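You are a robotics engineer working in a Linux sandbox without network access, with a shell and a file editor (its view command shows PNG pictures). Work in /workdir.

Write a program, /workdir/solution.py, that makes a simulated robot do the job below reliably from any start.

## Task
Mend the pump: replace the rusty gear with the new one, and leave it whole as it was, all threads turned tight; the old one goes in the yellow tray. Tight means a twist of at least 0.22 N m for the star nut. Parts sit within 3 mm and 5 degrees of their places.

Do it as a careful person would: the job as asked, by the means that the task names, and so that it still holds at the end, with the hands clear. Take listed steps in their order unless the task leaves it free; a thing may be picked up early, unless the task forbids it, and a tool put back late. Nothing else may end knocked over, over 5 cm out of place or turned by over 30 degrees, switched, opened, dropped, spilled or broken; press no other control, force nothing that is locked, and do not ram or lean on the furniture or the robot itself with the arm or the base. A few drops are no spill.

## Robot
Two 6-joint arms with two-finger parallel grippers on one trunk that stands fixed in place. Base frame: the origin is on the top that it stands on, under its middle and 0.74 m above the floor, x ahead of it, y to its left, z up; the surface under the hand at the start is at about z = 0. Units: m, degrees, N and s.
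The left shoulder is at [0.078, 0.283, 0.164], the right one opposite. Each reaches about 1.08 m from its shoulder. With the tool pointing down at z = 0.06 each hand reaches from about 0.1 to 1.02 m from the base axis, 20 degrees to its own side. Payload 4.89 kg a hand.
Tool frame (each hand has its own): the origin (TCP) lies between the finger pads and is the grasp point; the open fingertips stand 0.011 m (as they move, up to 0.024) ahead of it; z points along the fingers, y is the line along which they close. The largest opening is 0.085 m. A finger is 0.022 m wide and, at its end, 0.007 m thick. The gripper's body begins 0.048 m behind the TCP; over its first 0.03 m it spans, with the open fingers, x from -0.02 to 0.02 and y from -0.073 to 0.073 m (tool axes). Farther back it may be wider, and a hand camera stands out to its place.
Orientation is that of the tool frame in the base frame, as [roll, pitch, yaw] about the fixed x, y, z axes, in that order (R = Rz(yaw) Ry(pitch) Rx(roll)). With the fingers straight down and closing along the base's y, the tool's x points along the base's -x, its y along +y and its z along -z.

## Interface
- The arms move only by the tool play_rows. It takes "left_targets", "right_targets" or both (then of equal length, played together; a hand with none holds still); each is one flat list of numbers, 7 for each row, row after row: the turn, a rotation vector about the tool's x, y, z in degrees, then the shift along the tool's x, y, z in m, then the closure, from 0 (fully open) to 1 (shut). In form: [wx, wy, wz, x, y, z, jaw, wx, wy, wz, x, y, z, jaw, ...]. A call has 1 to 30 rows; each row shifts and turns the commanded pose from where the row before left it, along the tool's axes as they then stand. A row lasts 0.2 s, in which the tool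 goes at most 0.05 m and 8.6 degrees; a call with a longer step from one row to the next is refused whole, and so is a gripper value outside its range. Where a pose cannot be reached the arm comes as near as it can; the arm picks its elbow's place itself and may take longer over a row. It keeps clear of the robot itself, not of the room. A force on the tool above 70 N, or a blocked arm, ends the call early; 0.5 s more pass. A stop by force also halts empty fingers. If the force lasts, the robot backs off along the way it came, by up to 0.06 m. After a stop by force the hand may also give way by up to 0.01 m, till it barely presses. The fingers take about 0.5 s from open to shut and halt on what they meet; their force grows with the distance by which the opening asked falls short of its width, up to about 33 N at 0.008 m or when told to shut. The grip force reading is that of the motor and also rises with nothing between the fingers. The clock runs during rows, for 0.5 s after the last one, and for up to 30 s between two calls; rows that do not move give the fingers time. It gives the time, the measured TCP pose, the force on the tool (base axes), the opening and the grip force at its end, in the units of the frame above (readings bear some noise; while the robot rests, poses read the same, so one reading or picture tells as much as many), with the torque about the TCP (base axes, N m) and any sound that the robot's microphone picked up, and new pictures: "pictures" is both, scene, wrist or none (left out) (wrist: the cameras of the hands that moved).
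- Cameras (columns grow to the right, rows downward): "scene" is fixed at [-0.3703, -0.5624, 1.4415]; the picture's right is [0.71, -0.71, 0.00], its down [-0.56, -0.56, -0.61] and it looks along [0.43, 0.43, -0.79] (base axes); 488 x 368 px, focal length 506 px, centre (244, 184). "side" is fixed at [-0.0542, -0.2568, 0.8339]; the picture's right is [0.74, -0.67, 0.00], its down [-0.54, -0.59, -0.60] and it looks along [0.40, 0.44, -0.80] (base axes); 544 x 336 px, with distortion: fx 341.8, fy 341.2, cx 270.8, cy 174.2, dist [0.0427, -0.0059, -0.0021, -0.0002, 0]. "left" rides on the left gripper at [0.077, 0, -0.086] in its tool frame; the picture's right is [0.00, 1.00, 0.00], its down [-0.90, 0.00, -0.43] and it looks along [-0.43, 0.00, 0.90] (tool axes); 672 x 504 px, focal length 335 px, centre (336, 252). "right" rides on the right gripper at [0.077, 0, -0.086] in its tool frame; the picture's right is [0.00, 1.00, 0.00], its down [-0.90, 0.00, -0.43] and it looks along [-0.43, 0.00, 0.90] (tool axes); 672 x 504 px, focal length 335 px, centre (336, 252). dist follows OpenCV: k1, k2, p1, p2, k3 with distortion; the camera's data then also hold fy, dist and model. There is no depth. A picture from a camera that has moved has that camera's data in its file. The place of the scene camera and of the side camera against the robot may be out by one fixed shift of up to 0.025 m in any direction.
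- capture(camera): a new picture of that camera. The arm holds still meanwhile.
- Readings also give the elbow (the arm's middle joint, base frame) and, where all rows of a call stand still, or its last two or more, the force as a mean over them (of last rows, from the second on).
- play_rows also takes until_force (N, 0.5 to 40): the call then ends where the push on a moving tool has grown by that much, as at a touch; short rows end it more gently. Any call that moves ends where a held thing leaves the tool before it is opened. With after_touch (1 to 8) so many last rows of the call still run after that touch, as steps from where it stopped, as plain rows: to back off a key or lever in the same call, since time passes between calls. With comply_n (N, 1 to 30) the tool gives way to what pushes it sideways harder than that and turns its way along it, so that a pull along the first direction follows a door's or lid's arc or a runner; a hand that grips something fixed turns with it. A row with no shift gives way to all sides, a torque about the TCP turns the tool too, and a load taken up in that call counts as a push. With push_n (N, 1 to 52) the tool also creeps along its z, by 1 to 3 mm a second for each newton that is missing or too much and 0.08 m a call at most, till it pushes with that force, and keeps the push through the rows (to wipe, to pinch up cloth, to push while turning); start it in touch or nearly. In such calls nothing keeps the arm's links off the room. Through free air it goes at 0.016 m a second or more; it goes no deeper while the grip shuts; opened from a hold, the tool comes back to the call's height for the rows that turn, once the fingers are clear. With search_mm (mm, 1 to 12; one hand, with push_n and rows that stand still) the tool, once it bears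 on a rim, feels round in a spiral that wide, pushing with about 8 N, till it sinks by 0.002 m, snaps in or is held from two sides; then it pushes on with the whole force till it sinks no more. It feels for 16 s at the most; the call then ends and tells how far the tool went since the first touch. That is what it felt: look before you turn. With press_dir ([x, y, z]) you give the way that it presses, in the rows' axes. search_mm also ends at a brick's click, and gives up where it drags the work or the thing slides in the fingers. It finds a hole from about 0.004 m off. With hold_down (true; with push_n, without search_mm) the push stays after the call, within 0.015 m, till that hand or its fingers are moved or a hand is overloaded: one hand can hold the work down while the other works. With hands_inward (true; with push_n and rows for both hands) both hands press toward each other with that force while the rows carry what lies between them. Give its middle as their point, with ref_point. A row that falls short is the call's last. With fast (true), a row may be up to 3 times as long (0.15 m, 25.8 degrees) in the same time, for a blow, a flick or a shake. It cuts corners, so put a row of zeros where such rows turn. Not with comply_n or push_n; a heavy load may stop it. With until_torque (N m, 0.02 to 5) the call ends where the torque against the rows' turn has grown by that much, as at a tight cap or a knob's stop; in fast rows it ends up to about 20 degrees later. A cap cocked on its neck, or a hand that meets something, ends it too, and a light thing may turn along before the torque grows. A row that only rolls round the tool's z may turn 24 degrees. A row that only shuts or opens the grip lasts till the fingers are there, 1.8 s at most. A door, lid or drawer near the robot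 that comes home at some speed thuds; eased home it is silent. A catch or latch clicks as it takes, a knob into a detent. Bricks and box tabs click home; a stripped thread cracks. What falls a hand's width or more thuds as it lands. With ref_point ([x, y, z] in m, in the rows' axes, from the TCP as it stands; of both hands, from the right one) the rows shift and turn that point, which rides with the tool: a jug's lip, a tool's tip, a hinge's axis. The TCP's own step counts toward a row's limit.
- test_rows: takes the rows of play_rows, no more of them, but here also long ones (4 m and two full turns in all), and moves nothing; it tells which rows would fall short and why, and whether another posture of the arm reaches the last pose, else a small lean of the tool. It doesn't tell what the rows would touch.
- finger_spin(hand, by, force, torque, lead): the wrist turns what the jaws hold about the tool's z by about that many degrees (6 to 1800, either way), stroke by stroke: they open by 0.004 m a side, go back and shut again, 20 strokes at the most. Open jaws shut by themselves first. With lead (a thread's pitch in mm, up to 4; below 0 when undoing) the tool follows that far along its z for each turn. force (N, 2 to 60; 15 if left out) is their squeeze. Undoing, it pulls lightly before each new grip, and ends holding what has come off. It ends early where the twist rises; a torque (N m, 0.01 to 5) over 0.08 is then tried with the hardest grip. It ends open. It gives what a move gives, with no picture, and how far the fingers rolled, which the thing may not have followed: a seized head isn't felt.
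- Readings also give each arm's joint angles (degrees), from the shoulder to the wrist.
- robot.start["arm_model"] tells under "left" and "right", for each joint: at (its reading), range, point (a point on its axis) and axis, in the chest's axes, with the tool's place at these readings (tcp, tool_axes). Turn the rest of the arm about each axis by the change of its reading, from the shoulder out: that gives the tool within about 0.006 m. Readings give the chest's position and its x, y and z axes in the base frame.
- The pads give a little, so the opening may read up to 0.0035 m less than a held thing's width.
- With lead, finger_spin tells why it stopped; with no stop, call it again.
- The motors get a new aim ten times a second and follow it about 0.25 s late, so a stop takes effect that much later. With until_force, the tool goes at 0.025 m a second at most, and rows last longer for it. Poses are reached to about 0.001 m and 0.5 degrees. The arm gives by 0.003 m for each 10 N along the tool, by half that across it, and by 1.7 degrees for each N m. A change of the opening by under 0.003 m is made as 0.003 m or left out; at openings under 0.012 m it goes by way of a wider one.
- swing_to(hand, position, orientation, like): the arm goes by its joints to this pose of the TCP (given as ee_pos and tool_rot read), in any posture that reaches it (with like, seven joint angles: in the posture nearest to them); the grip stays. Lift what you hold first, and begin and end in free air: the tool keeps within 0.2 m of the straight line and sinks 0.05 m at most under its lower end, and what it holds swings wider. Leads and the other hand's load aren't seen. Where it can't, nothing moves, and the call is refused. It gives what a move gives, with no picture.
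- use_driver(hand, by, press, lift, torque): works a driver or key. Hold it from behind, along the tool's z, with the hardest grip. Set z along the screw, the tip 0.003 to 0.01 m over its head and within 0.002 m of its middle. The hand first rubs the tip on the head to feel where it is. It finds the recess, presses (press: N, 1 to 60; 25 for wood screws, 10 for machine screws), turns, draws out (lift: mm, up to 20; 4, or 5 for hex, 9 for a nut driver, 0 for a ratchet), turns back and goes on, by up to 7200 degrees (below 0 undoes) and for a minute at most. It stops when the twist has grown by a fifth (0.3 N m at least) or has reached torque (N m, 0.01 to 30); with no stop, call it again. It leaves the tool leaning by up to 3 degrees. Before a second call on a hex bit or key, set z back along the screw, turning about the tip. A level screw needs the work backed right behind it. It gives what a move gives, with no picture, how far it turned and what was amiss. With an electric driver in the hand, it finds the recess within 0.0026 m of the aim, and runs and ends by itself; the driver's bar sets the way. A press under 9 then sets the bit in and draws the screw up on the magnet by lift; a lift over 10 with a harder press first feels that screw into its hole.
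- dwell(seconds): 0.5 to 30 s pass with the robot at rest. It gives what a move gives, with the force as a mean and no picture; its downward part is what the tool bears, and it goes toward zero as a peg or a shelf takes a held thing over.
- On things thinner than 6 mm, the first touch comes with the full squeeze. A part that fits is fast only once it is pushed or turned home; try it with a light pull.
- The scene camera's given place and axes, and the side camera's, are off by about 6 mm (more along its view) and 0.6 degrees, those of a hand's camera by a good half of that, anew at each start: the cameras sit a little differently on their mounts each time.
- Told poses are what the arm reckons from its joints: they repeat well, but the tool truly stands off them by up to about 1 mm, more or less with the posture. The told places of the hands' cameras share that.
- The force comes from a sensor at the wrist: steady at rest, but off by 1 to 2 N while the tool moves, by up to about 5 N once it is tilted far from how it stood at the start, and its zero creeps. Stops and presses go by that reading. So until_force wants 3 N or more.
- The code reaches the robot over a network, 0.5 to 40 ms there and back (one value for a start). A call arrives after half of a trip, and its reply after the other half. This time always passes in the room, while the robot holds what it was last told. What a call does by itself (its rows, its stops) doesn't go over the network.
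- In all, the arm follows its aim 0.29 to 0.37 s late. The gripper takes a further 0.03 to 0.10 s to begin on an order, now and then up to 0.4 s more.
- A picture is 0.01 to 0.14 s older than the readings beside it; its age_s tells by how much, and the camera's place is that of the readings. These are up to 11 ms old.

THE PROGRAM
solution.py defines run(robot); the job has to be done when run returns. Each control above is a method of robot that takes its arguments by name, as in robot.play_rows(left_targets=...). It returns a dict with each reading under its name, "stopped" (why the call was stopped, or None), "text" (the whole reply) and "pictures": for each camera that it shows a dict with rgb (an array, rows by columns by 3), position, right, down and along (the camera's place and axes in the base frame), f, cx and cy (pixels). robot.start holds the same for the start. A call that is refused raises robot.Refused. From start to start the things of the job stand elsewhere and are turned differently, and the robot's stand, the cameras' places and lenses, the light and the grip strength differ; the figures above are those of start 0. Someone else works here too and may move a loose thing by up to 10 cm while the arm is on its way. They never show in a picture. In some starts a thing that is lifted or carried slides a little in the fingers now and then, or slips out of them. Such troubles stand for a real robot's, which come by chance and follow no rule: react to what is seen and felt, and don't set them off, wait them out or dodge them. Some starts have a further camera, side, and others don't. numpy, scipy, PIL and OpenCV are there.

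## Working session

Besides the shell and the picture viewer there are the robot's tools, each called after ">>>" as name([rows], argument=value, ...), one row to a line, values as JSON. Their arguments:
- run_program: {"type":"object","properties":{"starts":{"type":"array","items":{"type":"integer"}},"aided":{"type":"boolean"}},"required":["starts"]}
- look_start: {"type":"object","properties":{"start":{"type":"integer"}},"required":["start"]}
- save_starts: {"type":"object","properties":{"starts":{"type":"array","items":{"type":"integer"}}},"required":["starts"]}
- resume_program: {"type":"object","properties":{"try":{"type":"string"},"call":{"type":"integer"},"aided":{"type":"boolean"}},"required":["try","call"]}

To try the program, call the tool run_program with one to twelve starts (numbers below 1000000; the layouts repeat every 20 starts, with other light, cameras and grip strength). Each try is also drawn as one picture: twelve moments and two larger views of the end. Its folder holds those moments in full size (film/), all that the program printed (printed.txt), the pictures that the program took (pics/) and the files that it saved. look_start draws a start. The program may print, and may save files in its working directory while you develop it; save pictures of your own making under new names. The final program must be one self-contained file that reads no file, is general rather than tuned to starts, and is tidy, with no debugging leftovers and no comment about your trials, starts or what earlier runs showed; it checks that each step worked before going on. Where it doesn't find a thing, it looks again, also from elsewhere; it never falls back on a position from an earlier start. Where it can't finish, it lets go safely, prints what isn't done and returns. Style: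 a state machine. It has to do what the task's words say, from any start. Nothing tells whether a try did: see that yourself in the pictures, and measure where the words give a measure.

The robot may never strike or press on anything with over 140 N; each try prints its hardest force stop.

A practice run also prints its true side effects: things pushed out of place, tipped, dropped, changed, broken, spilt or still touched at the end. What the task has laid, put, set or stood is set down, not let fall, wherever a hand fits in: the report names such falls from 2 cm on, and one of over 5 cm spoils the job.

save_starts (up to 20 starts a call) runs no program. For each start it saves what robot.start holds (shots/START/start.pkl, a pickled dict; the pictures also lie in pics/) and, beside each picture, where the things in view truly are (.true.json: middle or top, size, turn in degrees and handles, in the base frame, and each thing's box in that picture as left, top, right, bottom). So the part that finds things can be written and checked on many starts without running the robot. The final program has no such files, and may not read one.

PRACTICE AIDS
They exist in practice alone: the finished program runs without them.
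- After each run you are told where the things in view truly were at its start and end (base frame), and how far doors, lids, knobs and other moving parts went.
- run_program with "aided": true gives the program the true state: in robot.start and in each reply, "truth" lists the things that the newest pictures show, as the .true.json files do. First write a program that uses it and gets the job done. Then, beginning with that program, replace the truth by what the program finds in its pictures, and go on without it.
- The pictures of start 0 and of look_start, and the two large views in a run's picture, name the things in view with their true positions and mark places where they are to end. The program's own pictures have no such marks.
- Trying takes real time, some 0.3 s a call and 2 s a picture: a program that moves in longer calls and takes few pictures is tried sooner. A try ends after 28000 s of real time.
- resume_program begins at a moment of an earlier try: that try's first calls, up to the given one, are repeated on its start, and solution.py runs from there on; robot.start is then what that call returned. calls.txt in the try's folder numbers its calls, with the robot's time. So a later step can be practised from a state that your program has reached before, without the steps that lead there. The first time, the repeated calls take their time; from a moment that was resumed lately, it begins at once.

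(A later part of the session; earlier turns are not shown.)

```bash
cd /workdir; sed -n 1,340p src/g_job.py
```

```text
# ------------------------------------------------------------------------------------------ job

SURVEY = [hand_pose(x, y, 0.41, yaw, tilt) for x, y, yaw, tilt in
          [(0.44, -0.03, 90, 15), (0.24, -0.1, 90, 20), (0.2, 0.14, 90, 5), (0.42, 0.14, 90, 0),
           (0.3, 0.25, 180, 0), (0.2, 0.25, 90, 0), (0.3, -0.05, 0, 0), (0.3, -0.15, 180, 0), (0.45, -0.2, 90, 0)]]
LEFT_RETREAT = [hand_pose(x, y, 0.5, yaw) for x, y, yaw in [(0.4, 0.7, 45), (0.02, 0.92, 100), (-0.33, 0.75, 145)]]
BENCH_MIDDLE, BENCH_RADIUS = (0.25, 0.0), 0.45
DRIVE_SEAT = shift(-AXLE * MM, 0, 0.03)
SHAFT_TOP, STUD_TOP, TRAY_FLOOR = 0.096, 0.087, 0.004
LEAD, SPIN_OPENING = 0.00125 / 360, 0.06
SEATING_TORQUE, AIMED_TORQUE, LEAST_TORQUE = 0.08, 0.42, 0.3
GEAR_GRIPS = [Grip(0.0181, 30, 0.023), Grip(0.0405, 30, 0.002, 0.018)]
NUT_GRIPS = [Grip(0.0357, 60, 0.011), Grip(0.038, 30, 0.011)]
TILTS = (-30, -15, 0, 20, 40, 58)
ATTEMPTS = 8


class Job:
    """The state machine: each state is a method that does its work, checks it and returns the next."""

    def __init__(self, robot):
        self.robot, self.arm, self.camera = robot, Arm(robot, 'right'), Camera()
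        self.pump, self.tray = Thing('pump', WHOLE_PUMP), Thing('tray', TRAY, sure=0.55)
        idler = shift(AXLE * MM, 0, 0.03)
        self.old_gear = Part('rusty gear', OLD_GEAR, 'pump', idler, GEAR_GRIPS, sure=0.35)
        self.new_gear = Part('new gear', NEW_GEAR, 'bench', idler, GEAR_GRIPS, sure=0.45)
        self.plate = Part('bearing plate', PLATE, 'pump', shift(z=0.05), [Grip(0.058, 180, -0.003)])
        self.cover = Part('cover', COVER, 'pump', shift(z=0.06), [Grip(0.058, 180, 0.003)], sure=0.6)
        self.nuts = [Part('front star nut', NUT, 'pump', shift(STUD * MM, 0, 0.078), NUT_GRIPS),
                     Part('rear star nut', NUT, 'pump', shift(-STUD * MM, 0, 0.078), NUT_GRIPS, floor=0.0945)]
        self.parts = [*self.nuts, self.cover, self.plate, self.old_gear, self.new_gear]
        self.planner = Planner(self.arm, [self.pump, self.tray, *self.parts])
        self.steps = [*(('take off', part) for part in self.parts[:4]), ('discard', self.old_gear),
                      *(('fit', part) for part in (self.new_gear, self.plate, self.cover)),
                      *((task, nut) for nut in self.nuts for task in ('fit', 'tighten'))]
        self.views, self.sweep, self.setbacks = [], None, 0
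        self.restart = self.make_room

    @property
    def task(self):
        return self.steps[0][0]

    @property
    def part(self):
        return self.steps[0][1]

    @property
    def bench(self):
        return self.pump.pose[2, 3]

    def run(self):
        state = self.restart
        while state:
            try:
                state = state()
            except (Slipped, Setback, self.robot.Refused) as trouble:
                state = self.after(trouble, state)

    def after(self, trouble, state):
        if isinstance(trouble, Slipped):
            self.part.place, self.part.pose = 'bench', self.part.shape.lay(self.arm.pose @ self.part.held, self.bench)
            self.part.tumbled, trouble = True, f'the {self.part.name} slipped out of the fingers'
        elif self.steps and self.setbacks >= 1:
            self.part.tumbled = True
        print(f'{state.__name__}: {trouble}')
        return None if state == self.give_up else self.again(self.recover, 1)

    def again(self, state, cost=0.5):
        """Go back to a state, unless this step has used up its attempts."""
        self.setbacks += cost
        return state if self.setbacks < ATTEMPTS else self.give_up

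    # ---- seeing

    def look(self):
        return View(self.robot.capture(camera='right')['pictures']['right'], self.arm.pose, self.arm.width, self.camera)

    def shows_at(self, view, thing, pose):
        """Whether a thing shows at or very near a pose, which is then noted."""
        pose = refine([view], thing.shape, pose)
        if likeness(view, thing.shape, pose) < thing.sure:
            return False
        thing.seen_at(pose)
        return True

    def singled_out(self, thing, hits):
        """The poses among (likeness, pose) that are surely this thing's, not those of one that looks the same."""
        twins = [other.pose for other in self.parts if other is not thing and other.shape is thing.shape]
        if thing is self.new_gear:
            twins.append(self.pump.pose @ DRIVE_SEAT)
        return [pose for score, pose in hits if score > thing.sure and all(apart(pose, twin) > 0.015 for twin in twins)]

    def sight(self, view, thing, radius=0.13):
        """Whether a loose thing shows, upright or as it lay, within a radius; its pose is then noted."""
        if self.shows_at(view, thing, thing.pose):
            return True
        for height in {self.bench, thing.shape.lowest(thing.pose)}:
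            poses = self.singled_out(thing, detect(view, thing.shape, thing.pose[:2, 3], radius, shift(z=height)))
            if poses:
                thing.seen_at(min(poses, key=lambda pose: apart(pose, thing.pose)))
                return True
        return False

    def rests(self, part, pose):
        """Whether a part at a pose would lie on the bench or on a known thing."""
        body, height = apply(pose, part.shape.skin), part.shape.lowest(pose) - self.bench
        others = [thing for thing in self.planner.things if thing.place == 'bench' and thing is not part]
        return height > -0.004 and min(height, *(thing.distance(body).min() for thing in others)) < 0.005

    def sight_tumbled(self, views, part, radius):
        """Whether a part shows, lying in any way, in the last picture and another; its pose is then noted."""
        grounds = [(part.pose[:2, 3], radius, self.bench + 0.003)]
        grounds += [(self.pump.pose[:2, 3], 0.08, self.bench + height) for height in (0.04, 0.07)]
        hits = detect_tumbled(views, part.shape, grounds, self.planner.room)
        poses = [pose for pose in self.singled_out(part, hits) if self.rests(part, pose)]
        if not poses:
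            return False
        part.seen_at(poses[0])
        if tilt_of(part.pose) < 6 and part.shape.lowest(part.pose) < self.bench + 0.002:
            flat = refine(views, part.shape, level(*part.pose[:2, 3], self.bench, yaw_of(part.pose)))
            if likeness(views[-1], part.shape, flat) > likeness(views[-1], part.shape, part.pose) - 0.1:
                part.pose, part.tumbled = flat, False
        return True

    def notice_moves(self, view):
        """Look for the loose things in whose places the picture shows bare bench."""
        for thing in [self.tray, *self.parts]:
            if thing.place == 'bench':
                spots = apply(thing.pose, np.array([spot for spot, _ in thing.shape.spots_at(thing.pose)]))
                if sample(view.colours['bench'] & view.clear, view.project(spots), cv2.INTER_NEAREST).mean() > 0.2:
                    self.sight(view, thing)

    def seek(self, thing):
        """Look for a loose thing from over its last place, then from ever farther off."""
        near, views = list(self.planner.lookouts(thing.pose[:2, 3])), []
        for count, pose in enumerate(near + SURVEY):
            if not self.planner.go(pose):
                continue
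            views.append(self.look())
            radius = 0.15 if count < len(near) else BENCH_RADIUS
            if thing in self.parts and apart(thing.pose, self.pump.pose @ thing.seat) < 0.05:
                if self.see_in_pump(views[-1], thing):
                    return
            if (len(views) > 1 and self.sight_tumbled(views[-3:], thing, radius) if thing.tumbled
                    else self.sight(views[-1], thing, radius)):
                return self.notice_moves(views[-1])
        thing.tumbled = thing in self.parts
        raise Setback(f'the {thing.name} is not to be found')

    def see_in_pump(self, view, part):
        """Whether a part shows in its seat, or a nut on its stud; its turn and height are then noted."""
        seat = self.pump.pose @ part.seat
        heights = np.arange(0, 0.0081, 0.002) if part in self.nuts else [0.0]
        yaws = np.arange(0, part.shape.period, 10) if part.shape.period < 180 else [0.0]
        sigma = [0.0005, 0.0005, 0.001 if part in self.nuts else 0.0003, 0.1, 0.1, 5]
        poses = [refine([view], part.shape, seat @ level(0, 0, z, yaw), sigma, (4, 2, 1.5))
                 for z in heights for yaw in yaws]
        best = max(poses, key=lambda pose: likeness(view, part.shape, pose))
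        if likeness(view, part.shape, best) < part.sure or apart(best, seat) > 0.003:
            return False
        part.place, part.tumbled = 'pump', False
        part.pose = level(*seat[:2, 3], max(best[2, 3], seat[2, 3]), yaw_of(best))
        return True

    def check_grip(self, view):
        """Measure how the part sits in the fingers; False if it does not show there."""
        score, held = pose_in_hand(view, self.part.shape, self.part.held)
        if score > self.part.sure:
            self.part.held = held
        return score > self.part.sure

    # ---- handling

    def rise(self):
        """Draw the hand straight up from whatever it has been at."""
        target = self.planner.cruising(shift(z=0.005) @ self.arm.aim, self.planner.outline(self.arm.opening))
        self.arm.move(target)

    def let_go(self, place):
        part = self.part
        part.place, part.pose = place, self.arm.pose @ part.held
        self.arm.holding = None
        self.arm.grip(min(OPEN, self.arm.width + 0.018))
        self.rise()

    def height_of_load(self):
        return (self.arm.pose @ self.part.held)[2, 3]

    def free_spots(self):
        """Poses on the bench for the held part, the handiest first, as long as they leave room."""
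        part, planner = self.part, self.planner
        span = np.arange(-0.36, 0.361, 0.015)
        places = np.array([(*(self.pump.pose[:2, 3] + offset), 0.0) for offset in itertools.product(span, span)])
        free = planner.room.distance(places)
        for thing in planner.things:
            if thing.place == 'bench':
                places, free = (array[thing.distance(places + (0, 0, 0.002)) > 0.04] for array in (places, free))
        costs = (np.linalg.norm(places - self.pump.pose[:3, 3], axis=1) + 0.6 * np.maximum(0, 0.11 - free)
                 + planner.crampedness(places))
        options = sorted((cost + 0.0004 * abs(turned), *place[:2], turned) for cost, place, gap in zip(costs, places, free)
                         if gap > 0.04 for turned in (0, -45, 45, -90, 90))
        lying = hand_pose(0, 0, 0, planner.HANDY_YAW, np.clip(pitch_of(part.held), TILTS[0], TILTS[-1])) @ part.held
        lying = part.shape.lay(frame(lying[:3, :3]), self.bench)
        load, hand = apply(part.held, part.shape.skin), hand_points(part.grip.width + 0.024)
        for margin in (0.032, 0.015):
            for _, x, y, turned in options:
                spot = level(x, y, 0, turned) @ lying
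                tool = spot @ invert(part.held)
                if (planner.clearance([tool], load) > margin
                        and planner.clearance([tool, upright(tool, spot)], hand) > margin / 2):
                    yield spot

    def carry_over(self, spots, leeway=0.0):
        """Carry the held part over the first of these poses that is in reach; returns that pose.

        With leeway, an upright hand must also reach the places that far around it.
        """
        refused = []
        for spot in spots:
            if any(apart(spot, other) < 0.02 and angle_between(spot, other) < 10 for other in refused):
                continue
            tool = spot @ invert(self.part.held)
            around = [shift(*offset) @ upright(tool, spot) for offset in circle(leeway, corners=6) if leeway]
            if self.planner.go(shift(z=0.06) @ tool, then=[tool, *around]):
                return spot
            refused.append(spot)
            if len(refused) > 60:
                break
        raise Setback(f'no place for the {self.part.name} is in reach')

    def set_down(self, spot):
        """Lower the held part until it stands, and let go."""
        part, tool = self.part, spot @ invert(self.part.held)
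        if not self.arm.feel(shift(z=0.012) @ tool, 4, step=0.005):
            if not self.arm.feel(shift(z=-0.008) @ tool, 4, step=0.002):
                raise Setback(f'the {part.name} met nothing to stand on')
        if self.height_of_load() > spot[2, 3] + 0.01:
            raise Setback(f'something is in the way of the {part.name}')
        self.let_go('bench')
        part.pose = level(*part.pose[:2, 3], part.shape.lowest(spot), yaw_of(part.pose))
        part.tumbled = tilt_of(spot) > 20

    def put_on_bench(self):
        for _ in range(3):
            spot = self.carry_over(self.free_spots(), 0.03)
            view = self.look()
            self.notice_moves(view)
            self.check_grip(view)
            if self.planner.clearance([spot @ invert(self.part.held)], self.planner.outline(SHUT)) > 0.008:
                return self.set_down(spot)
        raise Setback('the bench has no free place')

    def sweeps(self, nut_yaw, tool_pose):
        """Half turns of the wrist, as lists of poses by rising yaw, that begin square to a nut's lobes."""
        outline, options = hand_points(SPIN_OPENING), []
        bearing = self.arm.bearing(tool_pose(0))
        for low in bearing + wrap(nut_yaw + np.arange(0, 360, 60) - bearing):
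            if -165 < low - bearing < -15:
                poses = [tool_pose(low + turned) for turned in range(0, 181, 30)]
                gap = self.planner.clearance(poses, outline, [self.pump])
                options.append((abs(low - 30) / 180 - 100 * min(gap, 0.02), low, poses))
        return [(low, poses) for _, low, poses in sorted(options, key=lambda option: option[0])]

    def regrip(self, yaw):
        """Let go of the nut on its stud, roll to a yaw and grip it again."""
        arm, heading = self.arm, self.arm.heading(self.arm.aim)
        arm.play(arm.rest(SPIN_OPENING) + arm.rows([self.part.tool_pose(heading)], SPIN_OPENING)
                 + arm.roll(yaw - heading, 0, SPIN_OPENING), free=True)
        arm.play(arm.rows([self.part.tool_pose(yaw)], SPIN_OPENING) + arm.rest(SHUT))
        if not -0.003 < arm.width - self.part.grip.width < 0.006:
            raise Setback(f'the {self.part.name} is not between the fingers')

    def wind_up(self):
        """Take a new grip for tightening, as far back as the lobes allow; returns the stroke to be had."""
        heading = self.arm.heading(self.arm.aim)
        heading += 60 * ((self.sweep + 181 - heading) // 60)
        self.regrip(heading)
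        return heading - self.sweep

    def held_by_thread(self):
        """Pull lightly at the gripped nut; if it holds, ease off again."""
        arm, before = self.arm, self.arm.pose[2, 3]
        arm.play(arm.rows([at_height(arm.aim, before + 0.0035)], SHUT) + arm.rest(SHUT, 2))
        if arm.pose[2, 3] - before > 0.0017:
            return False
        arm.play(arm.rows([at_height(arm.aim, before)], SHUT))
        return True

    def work_in(self, tool, twist):
        """Press the held part on lightly and feel round with it, so that it may drop home."""
        arm = self.arm
        tool, axis = at_height(tool, arm.aim[2, 3]), (tool @ self.part.held)[:3, 3]
        poses = [shift(*axis) @ level(size * 0.0016 * math.cos(k), size * 0.0016 * math.sin(k), 0,
                                      size * twist * math.sin(0.7 * k)) @ shift(*-axis) @ tool
                 for k, size in enumerate(np.r_[np.linspace(0.3, 1, 22), 0.5, 0])]
        arm.play(arm.rows(poses, SHUT) + arm.rest(SHUT, 2), push_n=6)

    # ---- states: getting to know the bench

    def make_room(self):
        left = Arm(self.robot, 'left')
        left.move(at_height(left.aim, 0.48), *LEFT_RETREAT)
        self.arm.move(at_height(self.arm.aim, 0.42))
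        self.restart = self.survey
        return self.survey

    def survey(self):
        wanted = [self.pump, self.tray, self.new_gear]
        self.views, hits = [], {thing: [] for thing in wanted}
        for pose in SURVEY:
            if not self.planner.go(pose, OPEN):
                continue
            self.views.append(self.look())
            for thing in wanted:
                hits[thing] += [pose for score, pose in detect(self.views[-1], thing.shape, BENCH_MIDDLE, BENCH_RADIUS)
                                if score > thing.sure]
            if len(self.views) >= 4 + self.setbacks and all(hits.values()):
                break
        for thing in wanted:
            if not hits[thing]:
                raise Setback(f'the {thing.name} is not to be found')
            thing.pose = max(hits[thing], key=lambda pose: sum(
                likeness(view, thing.shape, refine([view], thing.shape, pose)) ** 2 for view in self.views))
        self.planner.room = Room(self.views, wanted)
        return self.measure_pump

    def measure_pump(self):
        x, y = self.pump.pose[:2, 3]
        outline, close = hand_points(OPEN), []
        overhead = hand_pose(0, 0, 0, 90, CAMERA_TILT)
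        overhead = shift(*((x, y, 0.298) - (overhead @ CAMERA_MOUNT)[:3, 3])) @ overhead
        for pose in [overhead] + [hand_pose(x, y, 0.18, yaw) for yaw in (210, 150, 30, 90, -30)]:
            for higher in (0.0, 0.04, 0.08):
                raised = shift(z=higher) @ pose
                if len(close) < 5 and self.planner.clearance([raised], outline) > 0 and self.planner.go(raised):
                    close.append(self.look())
                    break
        if len(close) < 3:
            raise Setback('the pump cannot be seen from near by')
```

```bash
cd /workdir; sed -n 341,700p src/g_job.py
```

```text
        self.pump.pose = calibrate(close + self.views, calibrate(close, self.pump.pose))
        if np.median([likeness(view, WHOLE_PUMP, self.pump.pose) for view in close]) < self.pump.sure:
            self.camera.mount = CAMERA_MOUNT
            raise Setback('the pump does not look as it should')
        for thing in (self.tray, self.new_gear):
            thing.pose = refine(self.views, thing.shape, at_height(thing.pose, self.bench))
        for part in self.parts[:5]:
            part.pose = self.pump.pose @ part.seat
        self.planner.room = Room(self.views + close, [self.pump, self.tray, self.new_gear])
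        self.restart, self.setbacks = self.begin_step, 0
        return self.begin_step

    # ---- states: one step

    def begin_step(self):
        if self.part is self.new_gear:
            return self.read_teeth
        return self.find

    def end_step(self):
        self.steps.pop(0)
        self.setbacks = 0
        if not self.steps:
            self.restart = self.inspect
        return self.restart

    def read_teeth(self):
        """See that the pocket is empty, and how the new gear must be turned to mesh."""
        drive = self.pump.pose @ DRIVE_SEAT
        for yaw in (90, 30, 150):
            if self.planner.go(hand_pose(*drive[:2, 3], 0.15, yaw), OPEN):
                view = self.look()
                poses = [refine([view], DRIVE_GEAR, drive @ turn('z', start), [0.0005, 0.0005, 0.0002, 0.1, 0.1, 5],
                                (4, 2, 1.5, 1.5)) for start in (0, 10, 20)]
                best = max(poses, key=lambda pose: likeness(view, DRIVE_GEAR, pose))
                if likeness(view, DRIVE_GEAR, best) > 0.45:
                    self.new_gear.seat = level(AXLE * MM, 0, 0.03, 15 - yaw_of(invert(drive) @ best))
                    return self.find
        raise Setback('the drive gear does not show')

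    def find(self):
        part = self.part
        if part.place != 'pump':
            self.seek(part)
        elif not any(self.planner.go(hand_pose(*part.pose[:2, 3], 0.16, yaw), OPEN)
                     and self.see_in_pump(self.look(), part) for yaw in (90, 30, 150)):
            part.place, part.pose = 'bench', at_height(part.pose, self.bench)
            raise Setback(f'the {part.name} does not show in the pump')
        if part.place == 'pump':
            return self.reach_for_nut if part in self.nuts else self.reach
        if part.stuck is None or apart(part.stuck, part.pose) > 0.005:
            return self.reach
        return self.end_step if part is self.old_gear and self.in_tray() else self.dislodge

    def dislodge(self):
        """Drag a part that could not be gripped where it lies into the open, with the fingertips on its top."""
        part, arm, planner, options = self.part, self.arm, self.planner, []
        body = apply(part.pose, part.shape.skin)
        for yaw, offset in itertools.product(range(0, 181, 45), circle(0.045, corners=12)):
            tool = hand_pose(*body[:, :2].mean(0), body[:, 2].max() + fingertip(SHUT), yaw)
            outline = np.vstack([apply(invert(tool), body + (0, 0, 0.01)), hand_points(SHUT)])
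            room = sum(planner.clearance([shift(*(share * offset)) @ tool], outline, [part]) for share in (0.3, 0.6, 1))
            cost = 0.02 * planner.awkwardness(tool) + 0.3 * planner.crampedness(tool[:2, 3] + offset) - room
            options.append((cost, tool, shift(*offset)))
        part.stuck, part.tumbled = None, True
        for _, tool, drag in sorted(options, key=lambda option: option[0]):
            if planner.go(shift(z=0.015) @ tool, SHUT, then=[tool, drag @ tool]):
                if not arm.feel(at_height(tool, self.bench + fingertip(SHUT) + 0.005), 4):
                    raise Setback(f'the {part.name} is no longer where it was')
                arm.play(arm.rows(arm.trace([drag @ arm.aim], 0.002), SHUT), push_n=5)
                self.rise()
                arm.grip(OPEN)
                return self.find
        return self.reach

    def reach(self):
        """Bring the open hand over the part, turned the way that leaves most room, and upright if it can be."""
        part, planner, options = self.part, self.planner, []
        if part.place == 'pump':
            yaws, tilts, ignore = yaw_of(self.pump.pose) + np.array([0, 180]), [0], [self.pump]
        else:
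            yaws, tilts, ignore = part.grip_yaws(), TILTS, [part]
        for yaw, tilt in itertools.product(yaws, tilts):
            tool = part.tool_pose(yaw, tilt)
            pitch = pitch_of(invert(tool) @ part.pose)
            last_tilt = np.clip(pitch, TILTS[0], TILTS[-1])
            cost = planner.awkwardness(tool) + (abs(tilt) + abs(last_tilt)) / 16 + abs(pitch - last_tilt) / 3
            if self.task == 'fit' and part.grip.flats == 180:
                cost += 2 * planner.awkwardness(self.pump.pose @ part.seat @ invert(part.pose) @ tool)
            for opening in (min(OPEN, part.grip.width + slack) for slack in (0.024, 0.01)):
                swept = np.vstack([hand_points(width) for width in np.arange(opening, part.grip.width, -0.004)])
                gap = planner.clearance([tool], swept, ignore)
                if gap > 0 or part.place == 'pump':
                    options.append((cost - 20 * opening - 200 * min(gap, 0.01), yaw, tilt, opening))
        for _, yaw, tilt, opening in sorted(options):
            tool = part.tool_pose(yaw, tilt)
            if planner.go(shift(z=0.05) @ tool, opening, then=[tool]):
                part.held = invert(tool) @ part.pose
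                return self.grasp
        part.stuck = part.pose
        raise Setback(f'the fingers cannot get at the {part.name}')

    def grasp(self):
        part, arm = self.part, self.arm
        part.stuck = part.pose
        if part.place != 'pump':
            if not self.shows_at(self.look(), part, part.pose):
                raise Setback(f'the {part.name} is no longer where it was')
            arm.move(shift(z=0.045) @ part.pose @ invert(part.held))
        if arm.feel(part.pose @ invert(part.held), 5, step=0.004):
            raise Setback(f'the fingers met something over the {part.name}')
        if part.place != 'pump' and not self.shows_at(self.look(), part, part.pose):
            raise Setback(f'the {part.name} is no longer where it was')
        opening = arm.opening
        arm.grip(SHUT)
        if abs(arm.width - part.grip.width) > (0.008 if tilt_of(part.pose) > 10 else 0.002):
            arm.grip(opening)
            raise Setback(f'the fingers did not close on the {part.name} as they should')
        if part.place != 'pump':
            self.shows_at(self.look(), part, part.pose)
        part.held, part.stuck = invert(arm.pose) @ part.pose, None
        return self.lift

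    def reach_for_nut(self):
        nut = self.part
        for self.sweep, poses in self.sweeps(yaw_of(nut.pose), nut.tool_pose):
            if self.task == 'tighten':
                poses.reverse()
            if self.planner.go(shift(z=0.025) @ poses[0], SPIN_OPENING, then=poses[::3]):
                if self.arm.feel(poses[0], 5, step=0.004):
                    raise Setback(f'the fingers met something over the {nut.name}')
                return self.run_down if self.task == 'tighten' else self.unscrew
        raise Setback(f'the {nut.name} is out of reach')

    def unscrew(self):
        nut, arm = self.part, self.arm
        for _ in range(20):
            self.regrip(self.sweep)
            arm.play(arm.roll(180, 180 * LEAD, SHUT))
            nut.pose = at_height(nut.pose, min(nut.pose[2, 3] + 180 * LEAD, self.bench + STUD_TOP - 0.001))
            held = invert(arm.pose) @ level(*nut.pose[:3, 3], arm.heading(arm.pose))
            if nut.pose[2, 3] > self.bench + STUD_TOP - 0.004 and not self.held_by_thread():
                nut.held = held
                return self.lift
        raise Setback(f'the {nut.name} does not come off')

    def lift(self):
        part, arm = self.part, self.arm
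        came_from, part.place, arm.holding = part.place, 'hand', arm.width
        if apart(part.pose, self.pump.pose) < 0.07 and arm.feel(shift(z=SHAFT_TOP + 0.006 - self.height_of_load()) @ arm.aim, 25, step=0.005):
            arm.feel(shift(z=part.pose[2, 3] - self.height_of_load()) @ arm.aim, 30)
            self.let_go(came_from)
            raise Setback(f'the {part.name} jams')
        if self.task == 'take off':
            return self.park
        if tilt_of(part.pose) > 5 or abs(pitch_of(part.held)) > 10:
            return self.again(self.recover)
        return self.discard if self.task == 'discard' else self.offer_nut if part in self.nuts else self.fit

    def park(self):
        self.put_on_bench()
        if self.part.tumbled or not self.sight(self.look(), self.part):
            self.seek(self.part)
        return self.end_step

    def in_tray(self):
        return bool(np.all(np.abs((invert(self.tray.pose) @ self.old_gear.pose)[:2, 3]) < (0.065, 0.045)))

    def tray_spots(self):
        """Poses in the tray for the held gear, the handiest first; beside a base the hand has to lean."""
        gear, tray, planner, options = self.part, self.tray, self.planner, []
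        in_hand = yaw_of(hand_pose(0, 0, 0, planner.HANDY_YAW) @ gear.held)
        for x, y, turned, lean in itertools.product(np.linspace(-0.044, 0.044, 5), (0, -0.024, 0.024),
                                                    (0, -60, 60), (0, 15)):
            place = apply(tray.pose, np.array([x, y, TRAY_FLOOR + gear.shape.radius * math.sin(math.radians(lean))]))
            cost = math.hypot(x, y) + 0.2 * planner.crampedness(place) + 0.0004 * abs(turned) + 0.003 * lean
            options.append((cost, planner.leaning(level(*place, in_hand + turned), lean)))
        outline = planner.outline(gear.grip.width + 0.018)
        for _, spot in sorted(options, key=lambda option: option[0]):
            if planner.clearance([spot @ invert(gear.held)], outline, [tray]) > 0.005:
                yield spot

    def discard(self):
        gear, tray = self.part, self.tray
        spot = self.carry_over(self.tray_spots())
        expected, view = tray.pose, self.look()
        if not self.sight(view, tray):
            self.seek(tray)
            return self.again(self.discard)
        if apart(tray.pose, expected) > 0.005:
            return self.again(self.discard)
        self.check_grip(view)
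        self.set_down(spot)
        view = self.look()
        for thing in (tray, gear):
            if not self.sight(view, thing):
                self.seek(thing)
        if not self.in_tray():
            raise Setback('the rusty gear is not in the tray')
        return self.end_step

    def fit(self):
        part, arm = self.part, self.arm
        seat = self.pump.pose @ part.seat
        if part.shape.period < 180:
            seat = min((seat @ turn('z', yaw) for yaw in range(0, 360, part.shape.period)),
                       key=lambda pose: abs(wrap(yaw_of(pose @ invert(part.held) @ DOWN) - yaw_of(self.pump.pose), 180))
                       + 20 * self.planner.awkwardness(pose @ invert(part.held)))
        hover = at_height(seat, self.bench + SHAFT_TOP + 0.015)
        if not self.planner.go(hover @ invert(part.held), then=[seat @ invert(part.held)]):
            raise Setback(f'the seat of the {part.name} is out of reach')
        if not self.check_grip(self.look()):
            raise Setback(f'the {part.name} does not show in the fingers')
        arm.move(shift(z=-0.008) @ hover @ invert(part.held))
        for attempt in range(6):
            if not arm.feel(shift(z=-0.009) @ seat @ invert(part.held), 7):
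                raise Setback(f'the {part.name} met no seat')
            if self.height_of_load() > seat[2, 3] + 0.005:
                self.check_grip(self.look())
            if self.height_of_load() < seat[2, 3] + 0.005:
                self.let_go('pump')
                if not self.see_in_pump(self.look(), part):
                    raise Setback(f'the {part.name} does not show in its seat')
                return self.end_step
            tool = seat @ invert(part.held)
            if attempt % 2:
                self.work_in(tool, 5 if part is self.new_gear else 1.2)
            arm.move(at_height(tool, arm.pose[2, 3] + 0.003))
        raise Setback(f'the {part.name} does not go home')

    def offer_nut(self):
        """Set the held nut on the tip of its stud."""
        nut, arm = self.part, self.arm
        x, y = (self.pump.pose @ nut.seat)[:2, 3]

        def tool_pose(yaw):
            return level(x, y, self.bench + STUD_TOP, yaw_of(hand_pose(0, 0, 0, yaw) @ nut.held)) @ invert(nut.held)

        for self.sweep, poses in self.sweeps(30, tool_pose):
            if self.planner.go(shift(z=0.02) @ poses[-1], then=poses[::-3]):
                break
        else:
            raise Setback(f'the stud of the {nut.name} is out of reach')
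        if not self.check_grip(self.look()):
            raise Setback(f'the {nut.name} does not show in the fingers')
        tool = tool_pose(self.sweep + 180)
        arm.move(shift(z=0.008) @ tool)
        if not arm.feel(shift(z=-0.009) @ tool, 4, step=0.002):
            raise Setback(f'the {nut.name} missed its stud')
        return self.start_thread

    def start_thread(self):
        nut, arm = self.part, self.arm
        nut.pose = at_height(self.pump.pose @ nut.seat, self.height_of_load())
        axis, pressed = nut.pose[:3, 3], shift(z=-0.0015) @ arm.aim
        arm.play(arm.rows([shift(*axis) @ level(0, 0, -turned * LEAD, -turned) @ shift(*-axis) @ pressed
                           for turned in np.linspace(0, 180, 24)], SHUT))
        if not self.held_by_thread():
            raise Setback(f'the thread of the {nut.name} has not caught')
        self.let_go('pump')
        return self.end_step

    def run_down(self):
        """Spin the nut down its stud until it bears on the cover."""
        nut, arm = self.part, self.arm
        lowest = (self.pump.pose @ nut.seat)[2, 3]
        for _ in range(20):
            stroke, speed = self.wind_up(), 8 if nut.pose[2, 3] < lowest + 0.0022 else 24
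            stopped = arm.play(arm.roll(-stroke, -stroke * LEAD, SHUT, speed), until_torque=SEATING_TORQUE)
            turned = self.sweep + stroke - arm.heading(arm.aim)
            nut.pose = at_height(nut.pose, max(lowest, nut.pose[2, 3] - turned * LEAD))
            if stopped:
                return self.tighten
        raise Setback(f'the {nut.name} does not run down')

    def tighten(self):
        """Turn on by small steps, reading the twist at rest after each."""
        nut, arm = self.part, self.arm
        self.wind_up()
        zero, width, twists, most = arm.torque, arm.width, [0.0, 0.0], 0.0
        for count in range(25):
            arm.play(arm.roll(-3, 0, SHUT) + arm.rest(SHUT, 2))
            twists.append(arm.torque - zero)
            most = max(most, np.median(twists[-3:]))
            if count == 4 and most < SEATING_TORQUE:
                return self.again(self.run_down)
            if most > AIMED_TORQUE or arm.width > width + 0.001:
                break
        arm.grip(SPIN_OPENING)
        self.rise()
        if most < LEAST_TORQUE:
            raise Setback(f'the {nut.name} is not tight yet')
        if not self.see_in_pump(self.look(), nut) or nut.pose[2, 3] > (self.pump.pose @ nut.seat)[2, 3] + 0.002:
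            raise Setback(f'the {nut.name} is not down on the cover')
        return self.end_step

    # ---- states: setbacks and the end

    def recover(self):
        """Get the hand free and empty, so that the step can begin anew."""
        if self.steps and self.part.place == 'hand':
            self.rise()
            self.put_on_bench()
        else:
            if self.arm.opening < 0.01:
                self.arm.grip(min(OPEN, self.arm.width + 0.018))
            self.rise()
            self.arm.grip(OPEN)
        return self.restart

    def inspect(self):
        if not self.planner.go(hand_pose(*self.pump.pose[:2, 3], 0.2, 90), OPEN):
            raise Setback('the pump is out of reach')
        if likeness(self.look(), WHOLE_PUMP, self.pump.pose) < self.pump.sure:
            raise Setback('the pump does not look whole')
        self.seek(self.tray)
        self.seek(self.old_gear)
        if not self.in_tray():
            self.steps, self.restart = [('discard', self.old_gear)], self.begin_step
            return self.begin_step
        self.arm.move(at_height(self.arm.aim, 0.27))
        print('The pump is mended and the rusty gear is in the tray.')
        return None

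    def give_up(self):
        undone = [f'{task} the {part.name}' for task, part in self.steps] or ['the last check']
        print('Not done: ' + ', '.join(undone))
        self.recover()
        return None


def run(robot):
    Job(robot).run()
```

```bash
cd /workdir; cat dev/z_dev.py; cat dev/x_drop.py dev/x_par.py; cat dev/brief.sh; cat dev/sum.py
```

```text
# ======== dev wrapper
import pickle, time, traceback
np.set_printoptions(precision=1, suppress=True, linewidth=200)
_log = open('log.txt', 'w', buffering=1)
_t0 = time.time()
def log(*a): print(*a, file=_log)
def xyw(p): return np.r_[p[:3,3]*1e3, yaw_of(p), tilt_of(p)]
def heldstr(h): return xyw(DOWN @ h)
_n = [0]; _calls = [0]
def _wrap(cls, name, post):
    f = getattr(cls, name)
    def g(self, *a, **k):
        r = f(self, *a, **k); post(self, r, *a, **k); return r
    g.__name__ = name; setattr(cls, name, g)
def _state(name):
    f = getattr(Job, name)
    def g(self):
        log('== %s %s  clock %.0f real %.0f cpu %.0f call %d' % (name, self.steps and (self.task, self.part.name), self.arm.reply['clock'], time.time()-_t0, time.process_time(), _calls[0]))
        try:
            pickle.dump(dict(state=name, call=_calls[0], mount=self.camera.mount, hue=self.camera.bench_hue, steps=len(self.steps), sweep=self.sweep, aim=self.arm.aim, opening=self.arm.opening, holding=self.arm.holding, heights=self.planner.room.heights.astype(np.float16),
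                         things={t.name: (t.place, t.pose, getattr(t,'held',None), getattr(t,'seat',None)) for t in self.planner.things}), open('st%03d_%s.pk' % (_calls[0], name), 'wb'))
            return f(self)
        except (Slipped, Setback) as e:
            log('!! ', type(e).__name__, e, xyw(self.arm.pose)); raise
        except Exception:
            log(traceback.format_exc()); raise
    g.__name__ = name; setattr(Job, name, g)
for _s in STATES if 'STATES' in globals() else 'make_room survey measure_pump read_teeth find reach grasp reach_for_nut unscrew lift park discard fit offer_nut start_thread run_down tighten recover inspect give_up dislodge'.split():
    if hasattr(Job, _s): _state(_s)
def _look(self, v):
    _n[0] += 1; v.n = _n[0]
    pickle.dump(dict(pic=dict(rgb=v.rgb, f=v.focal, cx=v.centre[0]+.5, cy=v.centre[1]+.5), tool=v.tool, w=v.width, truth=self.robot.truth, mount=self.camera.mount, hue=self.camera.bench_hue), open('v%03d.pkl' % _n[0], 'wb'))
    log('  look', _n[0], xyw(v.tool @ DOWN), 'w %.1f' % (v.width*1e3))
_wrap(Job, 'look', _look)
def _tr(self, thing):
    names = {'rusty gear': 'gear', 'cover': 'pump cover', 'pump': 'pump cover', 'tray': 'tray', 'front star nut': 'star nut', 'rear star nut': 'star nut'}
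    c = [t for t in self.robot.truth or [] if names.get(thing.name, thing.name) in t['name'] and 'centre' in t]
    if not c or thing.pose is None: return ''
    t = min(c, key=lambda t: np.linalg.norm(np.array(t['centre'][:2])-thing.pose[:2,3])); return 'true %s %s %s' % (t['centre'], t.get('yaw'), t.get('tilt'))
def _seen(tag):
    def post(self, r, view, thing, *a, **k): log('   ', tag, thing.name, r, xyw(thing.pose), '%.2f' % likeness(view, thing.shape, thing.pose), _tr(self, thing))
    return post
for _s in ('shows_at', 'sight', 'see_in_pump'): _wrap(Job, _s, _seen(_s))
_pih = pose_in_hand
def pose_in_hand(view, shape, held):
    r = _pih(view, shape, held); log('    in hand %.2f' % r[0], heldstr(held), '->', heldstr(r[1])); return r
_play = Arm.play
def play(self, rows, free=False, **g):
    try: return _play(self, rows, free, **g)
    finally:
        st = self.reply['stopped'] or ''
        log('    play %d' % len(rows), g or '', xyw(self.pose @ DOWN), 'e', ((self.pose-self.aim)[:3,3]*1e3), 'F', self.read('wrist_force'), 'Mz %.2f' % self.torque, 'w %.1f' % (self.width*1e3), st[11:75], self.reply.get('sound') or '')
Arm.play = play
_fo = Arm.first_out_of_reach
_wrap(Arm, 'first_out_of_reach', lambda self, r, w, o: r is not None and log('    out of reach', r, len(w), xyw(w[r] @ DOWN)))
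class _Robot:
    def __init__(self, r): self._r = r; self.start = r.start; self.Refused = r.Refused; self.truth = r.start.get('truth')
    def __getattr__(self, name):
        f = getattr(self._r, name)
        def g(**k):
            _calls[0] += 1; r = f(**k)
            if name == 'capture': self.truth = r.get('truth')
            return r
        return g
def run(robot):
    job = Job(_Robot(robot))
    if 'RESUME' in globals(): RESUME(job)
    job.run()
    log('END real %.0f cpu %.0f clock %.0f' % (time.time()-_t0, time.process_time(), job.arm.reply['clock']))
_dt = detect_tumbled
def detect_tumbled(views, shape, *a):
    t = time.process_time(); r = _dt(views, shape, *a)
    log('    tumbled %.0fs' % (time.process_time()-t), ' | '.join('%.2f %s' % (s, xyw(p).round()) for s, p in r[:4])); return r
_wrap(Job, 'sight_tumbled', lambda self, r, views, thing, *a: log('    sight_tumbled', thing.name, r, thing.tumbled, xyw(thing.pose), 'mid', apply(thing.pose, np.array([0,0,thing.shape.height/2]))*1e3, _tr(self, thing)))
def HOOK(job):
    arm, part = job.arm, job.part
    rng = np.random.default_rng(SEED); count = [0]
    job.steps = [('fit', part)]
    job.begin_step = lambda: job.find
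    def drop():
        log('DONE after setbacks', job.setbacks, 'held', heldstr(part.held))
        count[0] += 1
        if count[0] > DROPS: job.put_on_bench(); return None
        job.setbacks = 0
        x, y, h = WHERE(job, rng, count[0]); speed = rng.choice(SPEEDS); a = rng.uniform(0, 6.28)
        step = np.array([math.cos(a), math.sin(a), 0]) * speed
        for _ in range(30):
            tool = level(x, y, h, yaw_of(hand_pose(0,0,0,90 + rng.uniform(-110, 110)) @ part.held)) @ invert(part.held)
            pivot = (tool @ part.held)[:3, 3]; tilted = tool @ turn('y', rng.choice(DROPTILT))
            tool = shift(*(pivot - (tilted @ part.held)[:3, 3])) @ tilted
            if job.planner.clearance([tool], job.planner.outline(0.06)) > 0.003 and job.planner.go(shift(*(-2*step)) @ tool): break
        else: log('NO WAY'); return drop
        arm.holding = None
        rows = arm.rows([shift(*(k*step)) @ tool for k in (-1, 0, 1)], part.grip.width + 0.006)
        rows[0][6] = 1.0
        arm.play(rows)
        log('DROP', count[0], h, speed)
        raise Slipped
    drop.__name__ = 'drop'
    job.offer_nut = job.fit = drop
    job.give_up = lambda: log('GAVE UP')
    job.restart = job.begin_step
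    return drop
SEED=6; DROPS=5; DROPTILT=[75,85,100]; SPEEDS=[0]
def WHERE(job, rng, k):
    return 0.30, -0.27, 0.10
#!/bin/bash
grep -E '^(DONE|DROP|!!|== (dislodge|lift|give)|GAVE|END|Trace|    sight_tumbled .* (True|False) (True|False) .* true)|shows_at .* False' $1/log.txt | sed "s/ \[[^]]*\] mid//; s/  clock.*//" | cut -c1-170
import sys,re,glob
import numpy as np
for d in sys.argv[1:]:
    print('---',d[5:]); st=''; n=0
    for l in open(d+'/log.txt'):
        l=l.rstrip()
        if l.startswith('=='): st=re.sub(r"[(),']|star |bearing ",'',l[3:].split('  clock')[0])+' c'+l.split('call ')[-1]
        show=False
        if l.startswith('!!') or l.startswith('END') or 'Error' in l or 'push_n' in l: show=True
        if ' False ' in l and 'shows_at' not in l: show=True
        if 'shows_at' in l and ' False ' in l and not st.startswith('find fit new'): show=True
        if 'in hand' in l:
            a,b=[np.array(x.split(),float) for x in re.findall(r'\[([^\]]*)\]',l)]
            if np.abs(a-b)[:3].max()>1.0 or abs(a[4]-b[4])>1 or float(l.split()[2])<0.5: show=True
        m=re.search(r' e \[([^\]]*)\]',l)
        if m and 'F [' in l:
            F=np.array(re.search(r'F \[([^\]]*)\]',l).group(1).replace('-',' -').split(),float)
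            e=np.array(m.group(1).replace('-',' -').split(),float)
            if np.abs(F).max()>14 or np.abs(e).max()>4.5: show=True
            if re.search('thud|crack|click|knock',l): show=True
        if show:
            n+=1
            if n<=int(__import__('os').environ.get('N',12)) or l.startswith('END'): print(' ',st,'|',re.sub(r'\s+',' ',l)[:150])
```

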